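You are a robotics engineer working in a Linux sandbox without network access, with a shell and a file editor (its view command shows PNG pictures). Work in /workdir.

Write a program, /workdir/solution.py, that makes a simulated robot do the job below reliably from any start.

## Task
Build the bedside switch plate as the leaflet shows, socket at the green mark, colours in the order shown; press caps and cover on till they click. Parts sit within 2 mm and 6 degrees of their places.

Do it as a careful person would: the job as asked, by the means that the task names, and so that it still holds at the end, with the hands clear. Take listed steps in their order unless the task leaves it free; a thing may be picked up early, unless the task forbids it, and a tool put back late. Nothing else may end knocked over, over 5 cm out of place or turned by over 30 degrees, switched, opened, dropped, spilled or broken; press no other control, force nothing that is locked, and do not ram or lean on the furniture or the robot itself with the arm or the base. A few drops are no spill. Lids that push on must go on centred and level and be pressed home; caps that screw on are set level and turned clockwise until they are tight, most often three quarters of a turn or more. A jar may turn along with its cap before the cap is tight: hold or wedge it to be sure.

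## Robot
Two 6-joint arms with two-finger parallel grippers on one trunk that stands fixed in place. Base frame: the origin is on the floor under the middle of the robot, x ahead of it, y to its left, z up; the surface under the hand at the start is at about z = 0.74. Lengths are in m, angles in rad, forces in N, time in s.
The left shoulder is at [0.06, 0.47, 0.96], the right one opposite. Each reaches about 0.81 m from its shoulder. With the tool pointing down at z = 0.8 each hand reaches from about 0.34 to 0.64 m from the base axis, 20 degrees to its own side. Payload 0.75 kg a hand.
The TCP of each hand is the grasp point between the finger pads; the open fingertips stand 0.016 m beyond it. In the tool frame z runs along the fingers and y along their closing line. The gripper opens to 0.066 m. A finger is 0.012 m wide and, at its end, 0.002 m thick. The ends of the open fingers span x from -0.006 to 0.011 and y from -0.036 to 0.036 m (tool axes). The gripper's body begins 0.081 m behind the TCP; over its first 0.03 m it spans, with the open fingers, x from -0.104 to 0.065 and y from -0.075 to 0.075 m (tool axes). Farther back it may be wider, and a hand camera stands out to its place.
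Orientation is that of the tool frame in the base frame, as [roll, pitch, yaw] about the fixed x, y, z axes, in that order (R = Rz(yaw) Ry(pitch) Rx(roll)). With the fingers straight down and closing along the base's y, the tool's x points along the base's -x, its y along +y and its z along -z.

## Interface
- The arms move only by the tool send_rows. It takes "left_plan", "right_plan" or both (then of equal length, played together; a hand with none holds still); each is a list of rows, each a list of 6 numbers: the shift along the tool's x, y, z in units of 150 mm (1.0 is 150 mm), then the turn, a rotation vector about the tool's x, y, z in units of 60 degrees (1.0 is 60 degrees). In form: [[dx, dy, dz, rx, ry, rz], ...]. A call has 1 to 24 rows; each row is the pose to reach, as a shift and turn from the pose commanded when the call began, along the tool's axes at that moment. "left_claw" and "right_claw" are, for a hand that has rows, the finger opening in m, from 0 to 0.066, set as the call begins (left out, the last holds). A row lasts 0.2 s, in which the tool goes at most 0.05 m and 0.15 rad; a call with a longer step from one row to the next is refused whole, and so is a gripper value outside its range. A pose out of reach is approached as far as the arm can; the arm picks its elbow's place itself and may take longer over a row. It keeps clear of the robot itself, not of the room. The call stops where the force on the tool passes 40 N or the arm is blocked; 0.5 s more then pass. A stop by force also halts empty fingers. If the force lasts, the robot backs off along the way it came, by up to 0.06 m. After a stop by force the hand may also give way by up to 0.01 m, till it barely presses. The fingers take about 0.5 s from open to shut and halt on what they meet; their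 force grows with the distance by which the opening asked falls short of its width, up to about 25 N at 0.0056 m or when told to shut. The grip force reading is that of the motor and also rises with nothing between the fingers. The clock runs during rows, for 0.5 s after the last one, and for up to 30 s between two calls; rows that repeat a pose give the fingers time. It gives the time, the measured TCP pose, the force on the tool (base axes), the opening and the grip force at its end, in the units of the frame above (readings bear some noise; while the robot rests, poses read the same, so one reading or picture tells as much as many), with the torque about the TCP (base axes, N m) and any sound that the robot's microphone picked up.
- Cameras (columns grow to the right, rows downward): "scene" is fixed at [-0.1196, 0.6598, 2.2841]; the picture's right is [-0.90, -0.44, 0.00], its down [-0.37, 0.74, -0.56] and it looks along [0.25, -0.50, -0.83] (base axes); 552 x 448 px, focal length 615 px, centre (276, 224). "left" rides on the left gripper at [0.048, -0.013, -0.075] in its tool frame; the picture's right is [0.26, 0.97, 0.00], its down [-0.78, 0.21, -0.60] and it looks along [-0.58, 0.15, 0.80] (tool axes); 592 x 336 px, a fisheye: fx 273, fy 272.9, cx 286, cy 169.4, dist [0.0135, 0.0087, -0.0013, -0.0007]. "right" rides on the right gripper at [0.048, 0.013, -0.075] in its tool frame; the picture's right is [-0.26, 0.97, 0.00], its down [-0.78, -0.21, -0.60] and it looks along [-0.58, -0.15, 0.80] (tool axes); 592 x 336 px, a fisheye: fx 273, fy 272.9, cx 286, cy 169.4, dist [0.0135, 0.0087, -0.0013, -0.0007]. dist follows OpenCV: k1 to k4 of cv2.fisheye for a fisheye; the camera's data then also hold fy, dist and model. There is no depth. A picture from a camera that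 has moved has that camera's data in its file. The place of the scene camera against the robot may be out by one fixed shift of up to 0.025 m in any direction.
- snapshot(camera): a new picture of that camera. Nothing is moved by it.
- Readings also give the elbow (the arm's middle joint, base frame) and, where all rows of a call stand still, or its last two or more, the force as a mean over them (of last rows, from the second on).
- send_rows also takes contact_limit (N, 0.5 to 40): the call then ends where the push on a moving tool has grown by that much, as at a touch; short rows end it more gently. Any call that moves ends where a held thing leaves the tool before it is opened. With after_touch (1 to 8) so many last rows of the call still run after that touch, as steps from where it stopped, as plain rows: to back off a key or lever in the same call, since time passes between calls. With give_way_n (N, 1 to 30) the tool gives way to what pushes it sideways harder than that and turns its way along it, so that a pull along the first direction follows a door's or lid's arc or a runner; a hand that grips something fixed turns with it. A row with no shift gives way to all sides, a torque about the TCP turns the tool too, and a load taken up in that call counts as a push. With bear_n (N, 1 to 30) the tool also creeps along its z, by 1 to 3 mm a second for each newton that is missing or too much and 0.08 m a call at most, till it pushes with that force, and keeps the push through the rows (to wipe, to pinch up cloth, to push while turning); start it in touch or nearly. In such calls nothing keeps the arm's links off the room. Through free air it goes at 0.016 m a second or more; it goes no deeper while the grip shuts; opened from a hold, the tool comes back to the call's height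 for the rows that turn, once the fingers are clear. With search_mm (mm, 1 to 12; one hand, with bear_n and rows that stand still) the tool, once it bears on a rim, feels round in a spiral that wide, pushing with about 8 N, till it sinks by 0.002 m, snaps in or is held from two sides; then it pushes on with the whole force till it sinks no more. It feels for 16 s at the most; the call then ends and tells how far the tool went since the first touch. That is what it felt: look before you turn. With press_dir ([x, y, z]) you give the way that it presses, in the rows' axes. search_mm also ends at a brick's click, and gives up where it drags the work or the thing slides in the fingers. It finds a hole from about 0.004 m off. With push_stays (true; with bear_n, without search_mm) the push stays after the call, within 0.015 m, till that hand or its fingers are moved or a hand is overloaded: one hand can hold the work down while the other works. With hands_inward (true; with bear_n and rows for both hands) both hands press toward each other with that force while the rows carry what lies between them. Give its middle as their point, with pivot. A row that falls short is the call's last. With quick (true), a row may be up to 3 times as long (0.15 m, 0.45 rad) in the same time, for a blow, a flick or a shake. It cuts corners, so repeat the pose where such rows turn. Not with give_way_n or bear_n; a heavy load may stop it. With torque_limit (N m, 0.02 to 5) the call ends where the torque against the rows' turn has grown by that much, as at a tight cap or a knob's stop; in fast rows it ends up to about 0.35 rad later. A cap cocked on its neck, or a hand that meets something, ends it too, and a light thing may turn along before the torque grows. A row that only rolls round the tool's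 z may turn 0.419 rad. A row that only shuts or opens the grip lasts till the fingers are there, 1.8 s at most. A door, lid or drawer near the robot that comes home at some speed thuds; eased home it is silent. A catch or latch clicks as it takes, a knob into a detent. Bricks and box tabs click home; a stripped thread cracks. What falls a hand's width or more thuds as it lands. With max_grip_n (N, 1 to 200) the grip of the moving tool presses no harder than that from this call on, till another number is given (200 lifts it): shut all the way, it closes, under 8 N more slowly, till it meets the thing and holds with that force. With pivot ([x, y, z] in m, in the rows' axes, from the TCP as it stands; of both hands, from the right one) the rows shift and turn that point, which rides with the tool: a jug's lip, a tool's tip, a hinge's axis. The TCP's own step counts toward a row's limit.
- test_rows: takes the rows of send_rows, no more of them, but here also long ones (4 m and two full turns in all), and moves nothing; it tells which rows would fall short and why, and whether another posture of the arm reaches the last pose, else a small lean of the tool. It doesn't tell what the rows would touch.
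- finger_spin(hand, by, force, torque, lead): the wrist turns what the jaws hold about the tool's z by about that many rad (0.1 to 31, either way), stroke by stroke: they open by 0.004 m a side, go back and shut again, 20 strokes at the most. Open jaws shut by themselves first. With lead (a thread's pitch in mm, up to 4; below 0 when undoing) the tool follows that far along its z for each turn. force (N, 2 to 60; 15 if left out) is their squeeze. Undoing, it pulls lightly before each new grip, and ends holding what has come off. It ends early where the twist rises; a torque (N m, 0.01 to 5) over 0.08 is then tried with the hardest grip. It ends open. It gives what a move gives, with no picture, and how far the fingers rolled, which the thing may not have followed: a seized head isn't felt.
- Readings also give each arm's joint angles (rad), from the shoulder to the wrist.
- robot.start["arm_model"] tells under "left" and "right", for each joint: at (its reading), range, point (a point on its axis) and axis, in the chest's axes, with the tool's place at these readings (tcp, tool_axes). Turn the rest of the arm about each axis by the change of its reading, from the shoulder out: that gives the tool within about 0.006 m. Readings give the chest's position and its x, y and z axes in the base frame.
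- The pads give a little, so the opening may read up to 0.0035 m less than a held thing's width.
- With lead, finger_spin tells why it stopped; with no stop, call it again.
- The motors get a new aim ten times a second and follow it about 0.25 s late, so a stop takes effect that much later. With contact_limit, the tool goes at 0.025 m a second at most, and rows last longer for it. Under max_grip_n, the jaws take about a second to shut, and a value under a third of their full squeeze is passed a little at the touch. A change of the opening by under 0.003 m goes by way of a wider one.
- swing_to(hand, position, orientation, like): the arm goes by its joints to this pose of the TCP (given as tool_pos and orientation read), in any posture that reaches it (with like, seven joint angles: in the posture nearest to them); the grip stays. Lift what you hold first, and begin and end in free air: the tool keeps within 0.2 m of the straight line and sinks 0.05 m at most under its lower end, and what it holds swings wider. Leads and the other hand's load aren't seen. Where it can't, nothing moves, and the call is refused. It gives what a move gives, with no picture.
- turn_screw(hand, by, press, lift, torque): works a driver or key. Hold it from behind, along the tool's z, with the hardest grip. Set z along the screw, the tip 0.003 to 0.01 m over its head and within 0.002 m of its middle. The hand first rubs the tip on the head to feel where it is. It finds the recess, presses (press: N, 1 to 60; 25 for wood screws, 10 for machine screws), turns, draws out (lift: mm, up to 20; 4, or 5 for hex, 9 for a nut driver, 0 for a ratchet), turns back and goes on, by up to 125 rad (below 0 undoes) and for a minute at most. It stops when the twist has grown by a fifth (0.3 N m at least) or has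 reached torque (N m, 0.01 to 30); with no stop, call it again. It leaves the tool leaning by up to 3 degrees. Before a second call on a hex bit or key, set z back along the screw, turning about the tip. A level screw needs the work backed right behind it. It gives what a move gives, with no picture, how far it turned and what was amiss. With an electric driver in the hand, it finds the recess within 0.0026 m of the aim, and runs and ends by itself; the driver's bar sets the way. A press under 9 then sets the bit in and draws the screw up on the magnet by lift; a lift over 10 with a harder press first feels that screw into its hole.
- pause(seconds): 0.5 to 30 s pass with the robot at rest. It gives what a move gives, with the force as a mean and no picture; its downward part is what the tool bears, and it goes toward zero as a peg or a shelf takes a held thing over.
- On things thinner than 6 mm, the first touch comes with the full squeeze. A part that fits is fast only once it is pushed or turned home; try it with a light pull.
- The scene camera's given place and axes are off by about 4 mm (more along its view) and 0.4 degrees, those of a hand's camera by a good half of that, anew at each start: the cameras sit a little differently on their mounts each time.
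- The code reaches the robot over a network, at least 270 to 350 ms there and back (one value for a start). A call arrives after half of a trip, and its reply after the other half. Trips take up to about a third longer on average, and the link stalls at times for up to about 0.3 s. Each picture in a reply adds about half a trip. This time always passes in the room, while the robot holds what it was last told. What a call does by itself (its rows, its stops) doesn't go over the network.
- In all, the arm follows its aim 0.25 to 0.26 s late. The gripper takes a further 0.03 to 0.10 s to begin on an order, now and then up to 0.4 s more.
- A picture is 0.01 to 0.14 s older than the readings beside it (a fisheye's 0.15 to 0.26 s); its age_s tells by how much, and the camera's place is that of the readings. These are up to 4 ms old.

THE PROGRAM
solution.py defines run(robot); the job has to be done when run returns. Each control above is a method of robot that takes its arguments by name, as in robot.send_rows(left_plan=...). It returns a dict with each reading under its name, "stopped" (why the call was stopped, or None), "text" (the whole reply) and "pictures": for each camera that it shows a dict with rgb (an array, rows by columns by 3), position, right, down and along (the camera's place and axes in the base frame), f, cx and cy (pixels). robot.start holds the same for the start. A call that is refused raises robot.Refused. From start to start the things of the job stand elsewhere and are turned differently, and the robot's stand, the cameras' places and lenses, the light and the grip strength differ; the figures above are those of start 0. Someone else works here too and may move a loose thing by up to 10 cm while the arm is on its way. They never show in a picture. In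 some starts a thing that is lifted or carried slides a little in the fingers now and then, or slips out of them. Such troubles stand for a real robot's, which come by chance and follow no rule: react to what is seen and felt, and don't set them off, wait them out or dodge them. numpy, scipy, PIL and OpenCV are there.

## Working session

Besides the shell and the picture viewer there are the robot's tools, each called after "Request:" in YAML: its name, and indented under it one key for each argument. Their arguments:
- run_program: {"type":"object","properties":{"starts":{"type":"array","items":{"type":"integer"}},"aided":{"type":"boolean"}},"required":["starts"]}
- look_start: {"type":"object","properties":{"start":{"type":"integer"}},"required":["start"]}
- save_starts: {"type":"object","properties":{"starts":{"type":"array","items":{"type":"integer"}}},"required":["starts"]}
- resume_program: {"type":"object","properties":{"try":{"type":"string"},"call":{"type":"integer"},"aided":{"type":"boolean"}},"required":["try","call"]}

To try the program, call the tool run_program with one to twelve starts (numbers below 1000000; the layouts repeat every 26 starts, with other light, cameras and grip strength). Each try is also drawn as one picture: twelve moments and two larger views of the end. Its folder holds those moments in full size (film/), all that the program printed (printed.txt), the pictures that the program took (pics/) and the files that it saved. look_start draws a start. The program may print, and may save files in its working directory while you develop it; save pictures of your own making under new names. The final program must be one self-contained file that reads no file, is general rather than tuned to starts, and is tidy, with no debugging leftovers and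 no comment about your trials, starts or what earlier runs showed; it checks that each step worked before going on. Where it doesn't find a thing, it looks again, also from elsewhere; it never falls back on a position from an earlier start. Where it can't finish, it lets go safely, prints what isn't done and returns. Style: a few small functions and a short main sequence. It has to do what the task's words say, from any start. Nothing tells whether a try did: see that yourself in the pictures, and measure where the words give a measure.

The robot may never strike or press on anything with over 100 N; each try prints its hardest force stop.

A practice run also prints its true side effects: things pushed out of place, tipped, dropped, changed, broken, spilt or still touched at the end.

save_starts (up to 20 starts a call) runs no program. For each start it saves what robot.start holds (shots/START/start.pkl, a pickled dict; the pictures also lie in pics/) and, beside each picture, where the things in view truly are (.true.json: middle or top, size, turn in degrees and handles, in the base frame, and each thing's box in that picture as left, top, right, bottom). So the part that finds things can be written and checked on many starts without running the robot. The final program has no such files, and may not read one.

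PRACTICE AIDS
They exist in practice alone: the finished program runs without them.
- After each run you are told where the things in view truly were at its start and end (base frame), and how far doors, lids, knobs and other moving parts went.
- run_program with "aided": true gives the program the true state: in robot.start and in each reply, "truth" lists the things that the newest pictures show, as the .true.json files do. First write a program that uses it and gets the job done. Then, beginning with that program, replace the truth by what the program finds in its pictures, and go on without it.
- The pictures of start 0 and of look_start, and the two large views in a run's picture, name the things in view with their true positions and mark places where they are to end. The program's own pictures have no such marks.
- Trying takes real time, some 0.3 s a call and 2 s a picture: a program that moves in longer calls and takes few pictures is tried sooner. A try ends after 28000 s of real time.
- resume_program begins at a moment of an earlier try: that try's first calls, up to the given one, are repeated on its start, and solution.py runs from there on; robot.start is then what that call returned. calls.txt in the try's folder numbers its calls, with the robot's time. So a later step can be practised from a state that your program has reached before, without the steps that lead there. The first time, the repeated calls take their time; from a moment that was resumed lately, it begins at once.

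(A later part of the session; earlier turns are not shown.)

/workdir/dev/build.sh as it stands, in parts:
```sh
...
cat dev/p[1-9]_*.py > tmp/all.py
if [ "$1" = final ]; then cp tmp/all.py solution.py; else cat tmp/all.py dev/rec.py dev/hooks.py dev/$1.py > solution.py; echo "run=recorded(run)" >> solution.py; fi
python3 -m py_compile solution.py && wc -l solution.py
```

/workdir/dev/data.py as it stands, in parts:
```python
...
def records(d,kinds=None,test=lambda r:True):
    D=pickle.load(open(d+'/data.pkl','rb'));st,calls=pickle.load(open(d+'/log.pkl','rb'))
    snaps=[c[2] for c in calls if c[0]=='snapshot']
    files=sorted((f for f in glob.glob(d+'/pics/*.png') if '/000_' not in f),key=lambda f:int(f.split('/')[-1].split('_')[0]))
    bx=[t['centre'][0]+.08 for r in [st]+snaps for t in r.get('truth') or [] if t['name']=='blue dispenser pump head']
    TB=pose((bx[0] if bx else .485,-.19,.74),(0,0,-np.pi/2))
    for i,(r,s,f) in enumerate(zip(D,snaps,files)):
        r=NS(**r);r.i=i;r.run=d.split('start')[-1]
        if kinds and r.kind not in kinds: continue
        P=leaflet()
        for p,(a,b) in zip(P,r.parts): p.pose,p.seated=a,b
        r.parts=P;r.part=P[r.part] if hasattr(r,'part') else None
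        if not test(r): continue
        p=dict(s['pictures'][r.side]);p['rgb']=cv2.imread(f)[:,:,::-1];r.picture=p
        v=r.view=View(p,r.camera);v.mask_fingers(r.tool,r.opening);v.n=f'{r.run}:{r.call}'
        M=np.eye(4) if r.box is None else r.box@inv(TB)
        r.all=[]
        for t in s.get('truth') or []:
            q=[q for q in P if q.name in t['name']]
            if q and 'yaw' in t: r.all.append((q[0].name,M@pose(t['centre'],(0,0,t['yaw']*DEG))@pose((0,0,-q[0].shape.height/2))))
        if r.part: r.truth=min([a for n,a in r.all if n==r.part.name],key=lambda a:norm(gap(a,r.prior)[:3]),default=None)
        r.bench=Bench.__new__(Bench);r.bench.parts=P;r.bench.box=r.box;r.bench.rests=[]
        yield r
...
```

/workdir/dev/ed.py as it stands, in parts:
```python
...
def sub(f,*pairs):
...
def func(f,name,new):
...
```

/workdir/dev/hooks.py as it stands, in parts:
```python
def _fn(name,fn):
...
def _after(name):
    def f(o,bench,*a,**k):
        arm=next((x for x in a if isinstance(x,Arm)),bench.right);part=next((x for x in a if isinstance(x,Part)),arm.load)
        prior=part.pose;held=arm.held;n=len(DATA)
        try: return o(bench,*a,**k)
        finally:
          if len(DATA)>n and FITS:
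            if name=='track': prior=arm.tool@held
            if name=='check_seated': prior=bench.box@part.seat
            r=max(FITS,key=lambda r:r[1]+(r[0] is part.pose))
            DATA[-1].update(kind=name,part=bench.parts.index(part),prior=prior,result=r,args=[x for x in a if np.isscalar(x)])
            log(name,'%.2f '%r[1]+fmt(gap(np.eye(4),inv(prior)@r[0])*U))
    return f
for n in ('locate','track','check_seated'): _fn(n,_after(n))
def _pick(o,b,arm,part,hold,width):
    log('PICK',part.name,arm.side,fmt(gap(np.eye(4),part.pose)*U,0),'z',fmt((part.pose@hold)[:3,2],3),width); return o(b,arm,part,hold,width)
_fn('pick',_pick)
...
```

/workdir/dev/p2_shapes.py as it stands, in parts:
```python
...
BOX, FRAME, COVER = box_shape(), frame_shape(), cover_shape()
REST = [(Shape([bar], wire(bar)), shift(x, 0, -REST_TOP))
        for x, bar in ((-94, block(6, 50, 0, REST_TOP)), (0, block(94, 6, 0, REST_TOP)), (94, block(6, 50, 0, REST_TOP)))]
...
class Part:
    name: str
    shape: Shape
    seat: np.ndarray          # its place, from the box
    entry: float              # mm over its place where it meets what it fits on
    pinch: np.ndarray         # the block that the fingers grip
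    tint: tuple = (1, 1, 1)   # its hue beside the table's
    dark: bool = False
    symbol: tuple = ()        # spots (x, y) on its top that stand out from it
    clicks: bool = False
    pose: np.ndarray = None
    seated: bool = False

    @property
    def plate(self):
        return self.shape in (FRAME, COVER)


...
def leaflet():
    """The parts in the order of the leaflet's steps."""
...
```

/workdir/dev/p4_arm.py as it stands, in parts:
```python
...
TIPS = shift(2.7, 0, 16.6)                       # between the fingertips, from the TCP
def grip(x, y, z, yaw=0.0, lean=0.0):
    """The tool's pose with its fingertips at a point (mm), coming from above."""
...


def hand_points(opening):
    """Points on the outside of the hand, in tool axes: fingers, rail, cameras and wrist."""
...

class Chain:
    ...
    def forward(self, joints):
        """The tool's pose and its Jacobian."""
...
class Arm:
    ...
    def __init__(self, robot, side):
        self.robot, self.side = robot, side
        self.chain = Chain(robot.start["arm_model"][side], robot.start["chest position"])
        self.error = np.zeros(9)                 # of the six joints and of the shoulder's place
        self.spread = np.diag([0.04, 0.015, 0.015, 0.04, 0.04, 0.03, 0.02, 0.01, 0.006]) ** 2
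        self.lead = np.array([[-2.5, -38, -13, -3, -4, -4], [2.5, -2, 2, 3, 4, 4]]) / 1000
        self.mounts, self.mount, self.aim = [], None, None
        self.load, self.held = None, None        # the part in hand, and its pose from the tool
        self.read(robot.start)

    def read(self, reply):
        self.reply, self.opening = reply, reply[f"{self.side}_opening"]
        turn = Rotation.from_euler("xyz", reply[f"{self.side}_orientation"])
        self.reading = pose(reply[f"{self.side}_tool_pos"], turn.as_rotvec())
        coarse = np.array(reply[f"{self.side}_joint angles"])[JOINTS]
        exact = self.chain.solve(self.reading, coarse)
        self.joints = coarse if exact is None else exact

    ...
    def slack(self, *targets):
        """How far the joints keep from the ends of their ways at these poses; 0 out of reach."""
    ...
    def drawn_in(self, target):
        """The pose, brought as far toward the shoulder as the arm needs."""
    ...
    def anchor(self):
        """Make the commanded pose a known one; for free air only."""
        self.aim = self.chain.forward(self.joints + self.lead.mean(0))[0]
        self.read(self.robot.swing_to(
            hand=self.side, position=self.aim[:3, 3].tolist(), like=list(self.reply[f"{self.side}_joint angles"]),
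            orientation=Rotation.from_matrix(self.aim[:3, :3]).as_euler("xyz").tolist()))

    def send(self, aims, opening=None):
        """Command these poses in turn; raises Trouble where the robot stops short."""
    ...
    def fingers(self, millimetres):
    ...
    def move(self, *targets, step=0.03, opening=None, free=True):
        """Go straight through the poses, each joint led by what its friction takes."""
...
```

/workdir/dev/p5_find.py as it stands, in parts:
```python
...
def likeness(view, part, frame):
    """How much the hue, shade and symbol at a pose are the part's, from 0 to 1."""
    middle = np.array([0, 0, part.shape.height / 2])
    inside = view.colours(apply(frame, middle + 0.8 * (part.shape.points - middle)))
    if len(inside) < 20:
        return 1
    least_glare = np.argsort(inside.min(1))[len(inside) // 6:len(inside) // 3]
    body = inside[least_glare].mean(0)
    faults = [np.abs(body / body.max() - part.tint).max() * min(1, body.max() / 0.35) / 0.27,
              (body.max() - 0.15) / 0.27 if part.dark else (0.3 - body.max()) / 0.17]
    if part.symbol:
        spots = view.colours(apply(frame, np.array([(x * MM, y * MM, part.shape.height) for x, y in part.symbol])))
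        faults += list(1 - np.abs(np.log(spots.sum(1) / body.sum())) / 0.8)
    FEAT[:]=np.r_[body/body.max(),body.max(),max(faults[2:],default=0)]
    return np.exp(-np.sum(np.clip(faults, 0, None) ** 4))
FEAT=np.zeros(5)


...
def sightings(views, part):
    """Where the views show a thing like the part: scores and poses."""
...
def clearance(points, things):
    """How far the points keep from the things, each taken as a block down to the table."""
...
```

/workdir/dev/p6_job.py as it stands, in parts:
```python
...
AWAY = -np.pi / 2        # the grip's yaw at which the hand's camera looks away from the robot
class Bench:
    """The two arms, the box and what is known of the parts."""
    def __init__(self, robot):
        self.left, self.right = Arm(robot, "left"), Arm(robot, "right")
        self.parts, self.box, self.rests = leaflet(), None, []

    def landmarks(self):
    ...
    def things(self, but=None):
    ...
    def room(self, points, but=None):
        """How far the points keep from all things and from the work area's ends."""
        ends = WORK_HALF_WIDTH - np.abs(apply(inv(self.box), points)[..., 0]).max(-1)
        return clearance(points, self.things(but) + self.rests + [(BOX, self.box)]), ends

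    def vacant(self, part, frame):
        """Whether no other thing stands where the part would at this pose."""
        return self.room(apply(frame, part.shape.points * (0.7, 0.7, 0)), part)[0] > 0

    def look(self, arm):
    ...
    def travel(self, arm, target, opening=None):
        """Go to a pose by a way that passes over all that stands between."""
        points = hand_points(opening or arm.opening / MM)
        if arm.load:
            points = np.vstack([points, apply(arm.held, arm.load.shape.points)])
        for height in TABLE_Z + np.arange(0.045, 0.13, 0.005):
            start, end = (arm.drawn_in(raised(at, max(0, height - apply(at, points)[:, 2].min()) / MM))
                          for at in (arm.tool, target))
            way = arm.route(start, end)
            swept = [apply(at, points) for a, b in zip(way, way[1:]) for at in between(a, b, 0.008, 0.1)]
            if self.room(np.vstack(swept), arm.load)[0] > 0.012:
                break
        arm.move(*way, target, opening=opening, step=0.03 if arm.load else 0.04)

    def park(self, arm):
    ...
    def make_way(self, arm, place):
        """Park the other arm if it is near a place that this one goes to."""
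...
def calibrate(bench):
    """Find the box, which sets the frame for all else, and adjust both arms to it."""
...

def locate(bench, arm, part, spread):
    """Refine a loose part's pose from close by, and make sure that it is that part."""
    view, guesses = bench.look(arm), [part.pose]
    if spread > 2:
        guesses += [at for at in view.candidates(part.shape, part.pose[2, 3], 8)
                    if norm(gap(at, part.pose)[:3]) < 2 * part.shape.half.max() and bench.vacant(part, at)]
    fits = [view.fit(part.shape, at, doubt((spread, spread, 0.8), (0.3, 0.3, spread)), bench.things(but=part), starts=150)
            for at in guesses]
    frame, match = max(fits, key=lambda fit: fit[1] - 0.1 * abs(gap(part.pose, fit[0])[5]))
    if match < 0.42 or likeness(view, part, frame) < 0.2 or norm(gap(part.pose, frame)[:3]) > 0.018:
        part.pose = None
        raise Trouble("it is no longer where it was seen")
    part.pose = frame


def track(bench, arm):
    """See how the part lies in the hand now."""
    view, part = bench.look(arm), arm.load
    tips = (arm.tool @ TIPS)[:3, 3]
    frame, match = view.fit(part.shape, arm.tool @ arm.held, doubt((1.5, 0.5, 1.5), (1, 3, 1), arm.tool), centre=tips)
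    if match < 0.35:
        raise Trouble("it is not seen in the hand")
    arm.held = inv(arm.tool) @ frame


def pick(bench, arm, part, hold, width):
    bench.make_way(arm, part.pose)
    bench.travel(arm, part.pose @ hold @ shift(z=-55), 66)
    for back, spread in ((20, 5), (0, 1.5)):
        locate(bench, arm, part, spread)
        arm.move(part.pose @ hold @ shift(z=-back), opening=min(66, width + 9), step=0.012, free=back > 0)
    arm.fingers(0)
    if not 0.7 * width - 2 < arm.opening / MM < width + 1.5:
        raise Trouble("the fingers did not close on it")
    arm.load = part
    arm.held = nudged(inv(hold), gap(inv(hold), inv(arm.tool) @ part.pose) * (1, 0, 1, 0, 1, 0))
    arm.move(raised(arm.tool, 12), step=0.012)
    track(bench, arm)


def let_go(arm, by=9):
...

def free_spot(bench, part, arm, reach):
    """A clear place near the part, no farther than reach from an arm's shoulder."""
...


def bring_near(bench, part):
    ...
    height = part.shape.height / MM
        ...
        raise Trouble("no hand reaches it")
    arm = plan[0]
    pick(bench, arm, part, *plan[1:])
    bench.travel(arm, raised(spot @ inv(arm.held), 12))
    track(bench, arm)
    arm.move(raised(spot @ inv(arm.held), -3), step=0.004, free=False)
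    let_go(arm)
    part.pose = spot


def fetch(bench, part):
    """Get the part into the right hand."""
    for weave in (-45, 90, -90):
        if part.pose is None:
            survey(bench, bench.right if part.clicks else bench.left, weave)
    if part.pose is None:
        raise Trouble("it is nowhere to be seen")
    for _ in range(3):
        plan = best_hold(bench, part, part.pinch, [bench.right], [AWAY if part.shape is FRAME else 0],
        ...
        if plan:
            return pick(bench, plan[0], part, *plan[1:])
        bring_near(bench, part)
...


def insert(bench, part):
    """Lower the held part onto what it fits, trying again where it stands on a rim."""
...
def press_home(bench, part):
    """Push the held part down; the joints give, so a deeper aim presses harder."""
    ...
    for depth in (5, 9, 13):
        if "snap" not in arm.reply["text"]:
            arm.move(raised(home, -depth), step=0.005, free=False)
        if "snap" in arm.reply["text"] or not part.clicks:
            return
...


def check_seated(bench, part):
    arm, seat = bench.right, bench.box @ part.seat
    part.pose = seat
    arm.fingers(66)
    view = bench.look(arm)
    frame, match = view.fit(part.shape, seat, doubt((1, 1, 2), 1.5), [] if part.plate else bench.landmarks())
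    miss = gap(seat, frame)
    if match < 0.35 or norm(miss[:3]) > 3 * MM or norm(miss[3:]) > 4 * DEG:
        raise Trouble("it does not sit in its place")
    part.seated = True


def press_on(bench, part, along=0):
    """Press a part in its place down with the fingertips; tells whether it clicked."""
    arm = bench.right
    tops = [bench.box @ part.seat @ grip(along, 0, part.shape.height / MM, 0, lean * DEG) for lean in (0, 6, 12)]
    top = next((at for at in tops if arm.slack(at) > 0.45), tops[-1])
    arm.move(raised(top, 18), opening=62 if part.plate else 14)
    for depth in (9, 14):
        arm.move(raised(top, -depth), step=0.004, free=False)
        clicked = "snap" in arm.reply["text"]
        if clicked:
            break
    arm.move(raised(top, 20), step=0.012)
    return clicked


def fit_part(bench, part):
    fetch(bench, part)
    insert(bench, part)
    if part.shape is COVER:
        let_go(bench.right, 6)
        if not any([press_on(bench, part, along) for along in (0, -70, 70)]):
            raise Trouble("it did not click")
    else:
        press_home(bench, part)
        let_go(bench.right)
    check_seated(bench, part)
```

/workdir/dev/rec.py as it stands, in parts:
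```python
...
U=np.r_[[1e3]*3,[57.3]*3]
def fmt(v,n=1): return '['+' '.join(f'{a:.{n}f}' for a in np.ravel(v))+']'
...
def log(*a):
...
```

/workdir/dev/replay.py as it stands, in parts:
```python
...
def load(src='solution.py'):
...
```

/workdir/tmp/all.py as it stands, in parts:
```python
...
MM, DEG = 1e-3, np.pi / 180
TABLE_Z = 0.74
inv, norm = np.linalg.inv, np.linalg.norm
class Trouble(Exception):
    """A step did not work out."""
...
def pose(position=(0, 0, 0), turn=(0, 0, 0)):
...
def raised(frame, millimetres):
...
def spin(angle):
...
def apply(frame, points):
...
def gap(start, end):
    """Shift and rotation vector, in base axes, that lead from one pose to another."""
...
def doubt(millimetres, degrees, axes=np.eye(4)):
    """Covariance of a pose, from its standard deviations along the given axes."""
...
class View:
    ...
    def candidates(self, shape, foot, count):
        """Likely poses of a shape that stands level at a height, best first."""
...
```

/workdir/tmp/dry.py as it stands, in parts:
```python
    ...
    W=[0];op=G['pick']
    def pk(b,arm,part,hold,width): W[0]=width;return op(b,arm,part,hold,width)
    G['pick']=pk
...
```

```bash
cd /workdir; cat > tmp/e.py <<'EOF'
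import sys;sys.path.insert(0,'dev')
from ed import *
sub('p5_find.py','if len(inside) < 20:','if part.shape is FRAME or len(inside) < 20:',
'    FEAT[:]=np.r_[body/body.max(),body.max(),max(faults[2:],default=0)]\n','','FEAT=np.zeros(5)\n','')
sub('p2_shapes.py','''    pose: np.ndarray = None
''','''    pose: np.ndarray = None
    stand: np.ndarray = None  # where it last stood on the table
''')
sub('p4_arm.py','''        self.read(robot.start)
''','''        self.popped = False                      # whether something was heard to come loose
        self.read(robot.start)
''','''        turn = Rotation.from_euler("xyz", reply[f"{self.side}_orientation"])
''','''        self.clicked = "snap" in reply.get("text", "")
        self.popped |= "pop" in reply.get("text", "")
        turn = Rotation.from_euler("xyz", reply[f"{self.side}_orientation"])
''','''        self.aim = self.chain.forward(self.joints + self.lead.mean(0))[0]
        self.read(self.robot.swing_to(
            hand=self.side, position=self.aim[:3, 3].tolist(), like=list(self.reply[f"{self.side}_joint angles"]),
            orientation=Rotation.from_matrix(self.aim[:3, :3]).as_euler("xyz").tolist()))
''','''        aim = self.chain.forward(self.joints + self.lead.mean(0))[0]
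        self.read(self.robot.swing_to(
            hand=self.side, position=aim[:3, 3].tolist(), like=list(self.reply[f"{self.side}_joint angles"]),
            orientation=Rotation.from_matrix(aim[:3, :3]).as_euler("xyz").tolist()))
        self.aim = aim
''')
sub('p6_job.py','''        self.parts, self.box, self.rests = leaflet(), None, []
''','''        self.parts, self.box, self.rests = leaflet(), None, {}
        self.busy = None                         # the arm that moved last
        self.troubles = Trouble, robot.Refused
''','''        return clearance(points, self.things(but) + self.rests + [(BOX, self.box)]), ends
''','''        return clearance(points, sum(self.rests.values(), self.things(but)) + [(BOX, self.box)]), ends
''','''        return self.room(apply(frame, part.shape.points * (0.7, 0.7, 0)), part)[0] > 0
''','''        return self.room(apply(raised(frame, 4), part.shape.points * (0.7, 0.7, 0)), part)[0] > 0
''','''        points = hand_points(opening or arm.opening / MM)
''','''        self.busy, points = arm, hand_points(opening or arm.opening / MM)
''')
func('p6_job.py','survey','''
def survey(bench, arm, parts, columns=(220, 310), rows=(-260, -180, -100, -20, 55)):
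    """Look over an arm's side of the table and note where these parts stand."""
    side, views = -1 if arm is bench.left else 1, []
    for x, y in [(x, y) for row, y in enumerate(rows) for x in columns[::(-1) ** row]]:
        stations = [bench.box @ grip(side * x, y, 165, AWAY, lean * DEG) for lean in range(15 * (y > 0), 50, 5)]
        station = next((at for at in stations if arm.slack(at) > 0.15), None)
        if station is not None:
            bench.make_way(arm, station)
            bench.travel(arm, station, 66)
            views.append(bench.look(arm))
    found = [(*sighting, name) for name, part in {part.name: part for part in parts}.items()
             for sighting in sightings(views, part)]
    for _, at, name in sorted(found, key=lambda sighting: -sighting[0] - 0.1 * ("socket" in sighting[2])):
        part = next((part for part in parts if part.name == name and part.pose is None), None)
        if part and bench.vacant(part, at):
            part.pose = at
            bench.rests.setdefault(part, [(bar, at @ under) for bar, under in REST] * part.plate)


def search(bench, part):
    """Look for a part whose place is not known, on its own side of the table first."""
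    for grid in ((), ((110, 265), (-280, -215, -150, -85, -20, 45))):
        for arm in (bench.right, bench.left) if part.clicks else (bench.left, bench.right):
            survey(bench, arm, [part], *grid)
            if part.pose is not None:
                return
    raise Trouble("it is nowhere to be seen")
''')
func('p6_job.py','locate','''
def locate(bench, arm, part, spread):
    """Refine a loose part's pose from close by, and make sure that it is that part."""
    def fit(at, wide):
        return view.fit(part.shape, at, doubt((wide, wide, 0.8), (0.3, 0.3, wide)), bench.things(but=part), starts=150)

    view, expected = bench.look(arm), part.pose
    frame, match = fit(expected, spread)
    if spread > 2:
        fits = [fit(at, spread) for at in view.candidates(part.shape, expected[2, 3], 8)
                if norm(gap(at, expected)[:3]) < 2 * part.shape.half.max() and bench.vacant(part, at)]
        frame, _ = max(fits + [(frame, match)], key=lambda fit: fit[1] - 0.1 * abs(gap(expected, fit[0])[5]))
        fits = [fit(frame @ spin(quarter * np.pi / 2), 1.5) for quarter in range(4)]
        frame, match = max(fits, key=lambda fit: fit[1] - 0.025 * abs(gap(bench.box, fit[0])[5]))
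    part.pose = frame if match > 0.42 and likeness(view, part, frame) > 0.2 else None
    if part.pose is None or norm(gap(expected, frame) / np.repeat([0.018, 25 * DEG], 3)) > 1:
        raise Trouble("it is not where it was seen")
''')
func('p6_job.py','track','''
def track(bench, arm):
    """See how the part lies in the hand now; tells whether it was seen there."""
    if arm.opening < 4 * MM:
        raise Trouble("it slipped out of the fingers")
    view, tips = bench.look(arm), (arm.tool @ TIPS)[:3, 3]
    steady, slid = (view.fit(arm.load.shape, arm.tool @ arm.held, doubt(*spread, arm.tool), centre=tips)
                    for spread in (((0.7, 0.3, 1.5), (0.4, 1.5, 0.4)), ((2, 0.5, 3), (1, 5, 1))))
    frame, match = slid if slid[1] > steady[1] + 0.05 else steady
    if match > 0.35:
        arm.held = inv(arm.tool) @ frame
    return match > 0.35
''')
sub('p6_job.py','''    arm.move(raised(arm.tool, 12), step=0.012)
    track(bench, arm)
''','''    if part.pose[2, 3] < TABLE_Z + 0.02:
        part.stand = part.pose
    arm.move(raised(arm.tool, 12), step=0.012)
    if not track(bench, arm):
        raise Trouble("it is not seen in the hand")
''','''def free_spot(''','''def set_down(bench, arm, spot):
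    part = arm.load
    bench.travel(arm, raised(spot @ inv(arm.held), 12))
    track(bench, arm)
    arm.move(raised(spot @ inv(arm.held), -3), step=0.004, free=False)
    let_go(arm)
    part.pose = spot


def free_spot(''','''    arm = plan[0]
    pick(bench, arm, part, *plan[1:])
    bench.travel(arm, raised(spot @ inv(arm.held), 12))
    track(bench, arm)
    arm.move(raised(spot @ inv(arm.held), -3), step=0.004, free=False)
    let_go(arm)
    part.pose = spot
''','''    pick(bench, part, *plan)
    set_down(bench, plan[0], spot)
''','def pick(bench, arm, part, hold, width):','def pick(bench, part, arm, hold, width):','pick(bench, plan[0], part, *plan[1:])','pick(bench, part, *plan)',
'''    for weave in (-45, 90, -90):
        if part.pose is None:
            survey(bench, bench.right if part.clicks else bench.left, weave)
    if part.pose is None:
        raise Trouble("it is nowhere to be seen")
''','''    if part.pose is None:
        search(bench, part)
''','if "snap" not in arm.reply["text"]:','if not arm.clicked:','if "snap" in arm.reply["text"] or not part.clicks:','if arm.clicked or not part.clicks:')
func('p6_job.py','check_seated','''
def check_seated(bench, part):
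    """Look whether a part that has been let go sits in its place."""
    arm, seat = bench.right, bench.box @ part.seat
    arm.fingers(66)
    view = bench.look(arm)
    frame, match = view.fit(part.shape, seat, doubt((1, 1, 2), 1.5), [] if part.plate else bench.landmarks())
    miss = gap(seat, frame)
    if match < 0.45 or norm(miss[:3]) > 4 * MM or norm(miss[3:]) > 5 * DEG:
        raise Trouble("it does not sit in its place")
''')
func('p6_job.py','press_on','''
def press_on(bench, part, along=0):
    """Press a part in its place down with the fingertips; tells whether it clicked."""
    arm = bench.right
    tops = [bench.box @ part.seat @ grip(along, 0, part.shape.height / MM, 0, lean * DEG) for lean in (0, 6, 12)]
    top = next((at for at in tops if arm.slack(at) > 0.45), tops[-1])
    arm.move(raised(top, 22), opening=62 if part.plate else 14)
    for depth in (9, 14):
        arm.move(raised(top, -depth), step=0.004, free=False)
        clicked = arm.clicked
        if clicked:
            break
    arm.move(raised(top, 24), step=0.012)
    return clicked
''')
func('p6_job.py','fit_part','''
def fit_part(bench, part):
    arm = bench.right
    fetch(bench, part)
    insert(bench, part)
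    if part.shape is COVER:
        arm.move(raised(arm.tool, 2.5), free=False)      # the inner finger opens over the caps
        let_go(arm, 5)
        if not any(press_on(bench, part, along) for along in (0, -70, 70, 0)):
            raise Trouble("it did not click")
    else:
        press_home(bench, part)
        let_go(arm)
    if not part.clicks:
        check_seated(bench, part)
    part.pose, part.seated = bench.box @ part.seat, True


def press_loosened(bench):
    """If something was heard to come loose, press all that clicks once more."""
    if bench.right.popped:
        bench.right.popped = False
        for part in bench.parts:
            if part.clicks and part.seated:
                press_on(bench, part)


def recover(bench):
    """Get the busy arm free and its hand empty; what it holds goes back where it stood."""
    arm = bench.busy
    if arm.load and arm.opening < 4 * MM:
        arm.load.pose, arm.load = None, None
    if not arm.load:
        arm.fingers(min(66, arm.opening / MM + 9))
    arm.move(arm.drawn_in(raised(arm.tool, 35)), step=0.012, free=False)
    arm.anchor()
    if arm.load:
        set_down(bench, arm, arm.load.stand)


def persist(bench, step, *arguments):
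    """Do a step, starting it afresh a few times where it goes wrong."""
    for attempt in range(7):
        try:
            if attempt:
                recover(bench)
            return step(bench, *arguments)
        except bench.troubles as trouble:
            last = trouble
    raise last


def withdraw(bench):
    """Empty the hands and take them away from the work."""
    if bench.busy.load:
        recover(bench)
    for arm in (bench.busy, bench.left, bench.right):
        bench.park(arm)
    bench.right.move(raised(bench.right.tool, 70))


def run(robot):
    bench = Bench(robot)
    try:
        calibrate(bench)
        persist(bench, survey, bench.left, [part for part in bench.parts if not part.clicks])
        persist(bench, survey, bench.right, [part for part in bench.parts if part.clicks])
        for part in bench.parts:
            persist(bench, fit_part, part)
            persist(bench, press_loosened)
    except bench.troubles as trouble:
        print(f"Not fitted: {', '.join(part.name for part in bench.parts if not part.seated)} ({trouble}).")
    try:
        if bench.busy:
            persist(bench, withdraw)
    except bench.troubles as trouble:
        print(f"The hands are not clear ({trouble}).")
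''')
sub('hooks.py','def _pick(o,b,arm,part,hold,width):','def _pick(o,b,part,arm,hold,width):','return o(b,arm,part,hold,width)','return o(b,part,arm,hold,width)',
'''            r=max(FITS,key=lambda r:r[1]+(r[0] is part.pose))
''','''            r=max(FITS,key=lambda r:r[1]+(r[0] is part.pose))
            if name=='track': r=FITS[-1] if FITS[-1][1]>FITS[-2][1]+.05 else FITS[-2]
''')
open('/workdir/dev/m3.py','w').write('''
def _rec(o,b):
    if b.busy.load:
        REC.pause(seconds=1.0);b.busy.read(REC.calls[-1][2])
        for c in ('left','right','scene'):
            REC.snapshot(camera=c);DATA.append(dict(kind='extra'))
    log('NOTE recover');return o(b)
_fn('recover',_rec)
def _po(o,b,part,*a):
    r=o(b,part,*a);log('NOTE','p',part.name[:3],int(r));return r
_fn('press_on',_po)
def _si(o,views,part,*a):
    r=o(views,part,*a);log('SIGHT',part.name,' '.join('%d'%(100*s)+fmt(gap(np.eye(4),f)[[0,1,5]]*U[[0,1,5]],0) for s,f in sorted(r,key=lambda r:-r[0])[:14]));return r
_fn('sightings',_si)
''')
EOF
python3 tmp/e.py; sed -i 's/def pk(b,arm,part,hold,width): W\[0\]=width;return op(b,arm,part,hold,width)/def pk(b,part,arm,hold,width): W[0]=width;return op(b,part,arm,hold,width)/; s/if hasattr(s,.sounds.): s.sounds+=.snap./s.clicked=True/' tmp/dry.py; dev/build.sh m3; seq 0 3|xargs -P2 -n2 python3 tmp/dry.py; python3 -c "
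import pickle;s=pickle.load(open('shots/0/start.pkl','rb'));print(s.keys())"
```

```text
1186 solution.py
2 10s [0.510] 16 r0 l30 r4 r4 l0 r0 l0 r0 l0 r0 l20 r0 l15 r0 r4 r0 r0 r0 r20 r0 r0 r0 ['NOTE p cov 1']
0 10s [0.510] 16 r0 l40 r4 l15 r0 r12 l5 r0 l5 r0 l15 r0 l30 r0 r4 r0 r0 r12 r8 r0 r0 r0 ['NOTE p cov 1']
1 10s [0.510] 16 r0 l40 r4 r8 l15 r0 l0 r0 l0 r0 l0 r0 l20 r0 r4 r4 r0 r0 r0 r0 r0 r0 ['NOTE p cov 1']
3 13s [0.510] 16 r0 l45 r4 l20 r0 l20 r0 l20 r0 l20 r0 l20 r0 l35 r0 r4 r0 r0 r0 r20 r0 r0 r0 ['NOTE p cov 1']
dict_keys(['stopped', 'text', 't', 'left_tool_pos', 'left_orientation', 'left_contact_force', 'left_moment', 'left_opening', 'left_grasp_force', 'left_joint angles', 'left_elbow', 'right_tool_pos', 'right_orientation', 'right_contact_force', 'right_moment', 'right_opening', 'right_grasp_force', 'right_joint angles', 'right_elbow', 'chest position', 'chest axes', 'pictures', 'arm_model'])
```

```bash
cd /workdir; sed -i "s/        if kinds and r.kind not in kinds: continue/        if r.kind=='extra' or kinds and r.kind not in kinds: continue/" dev/data.py; python3 -c "
import pickle;s=pickle.load(open('shots/0/start.pkl','rb'));print('pop' in s['text'])"; cp solution.py tmp/sol_014.py
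```

```text
False
```

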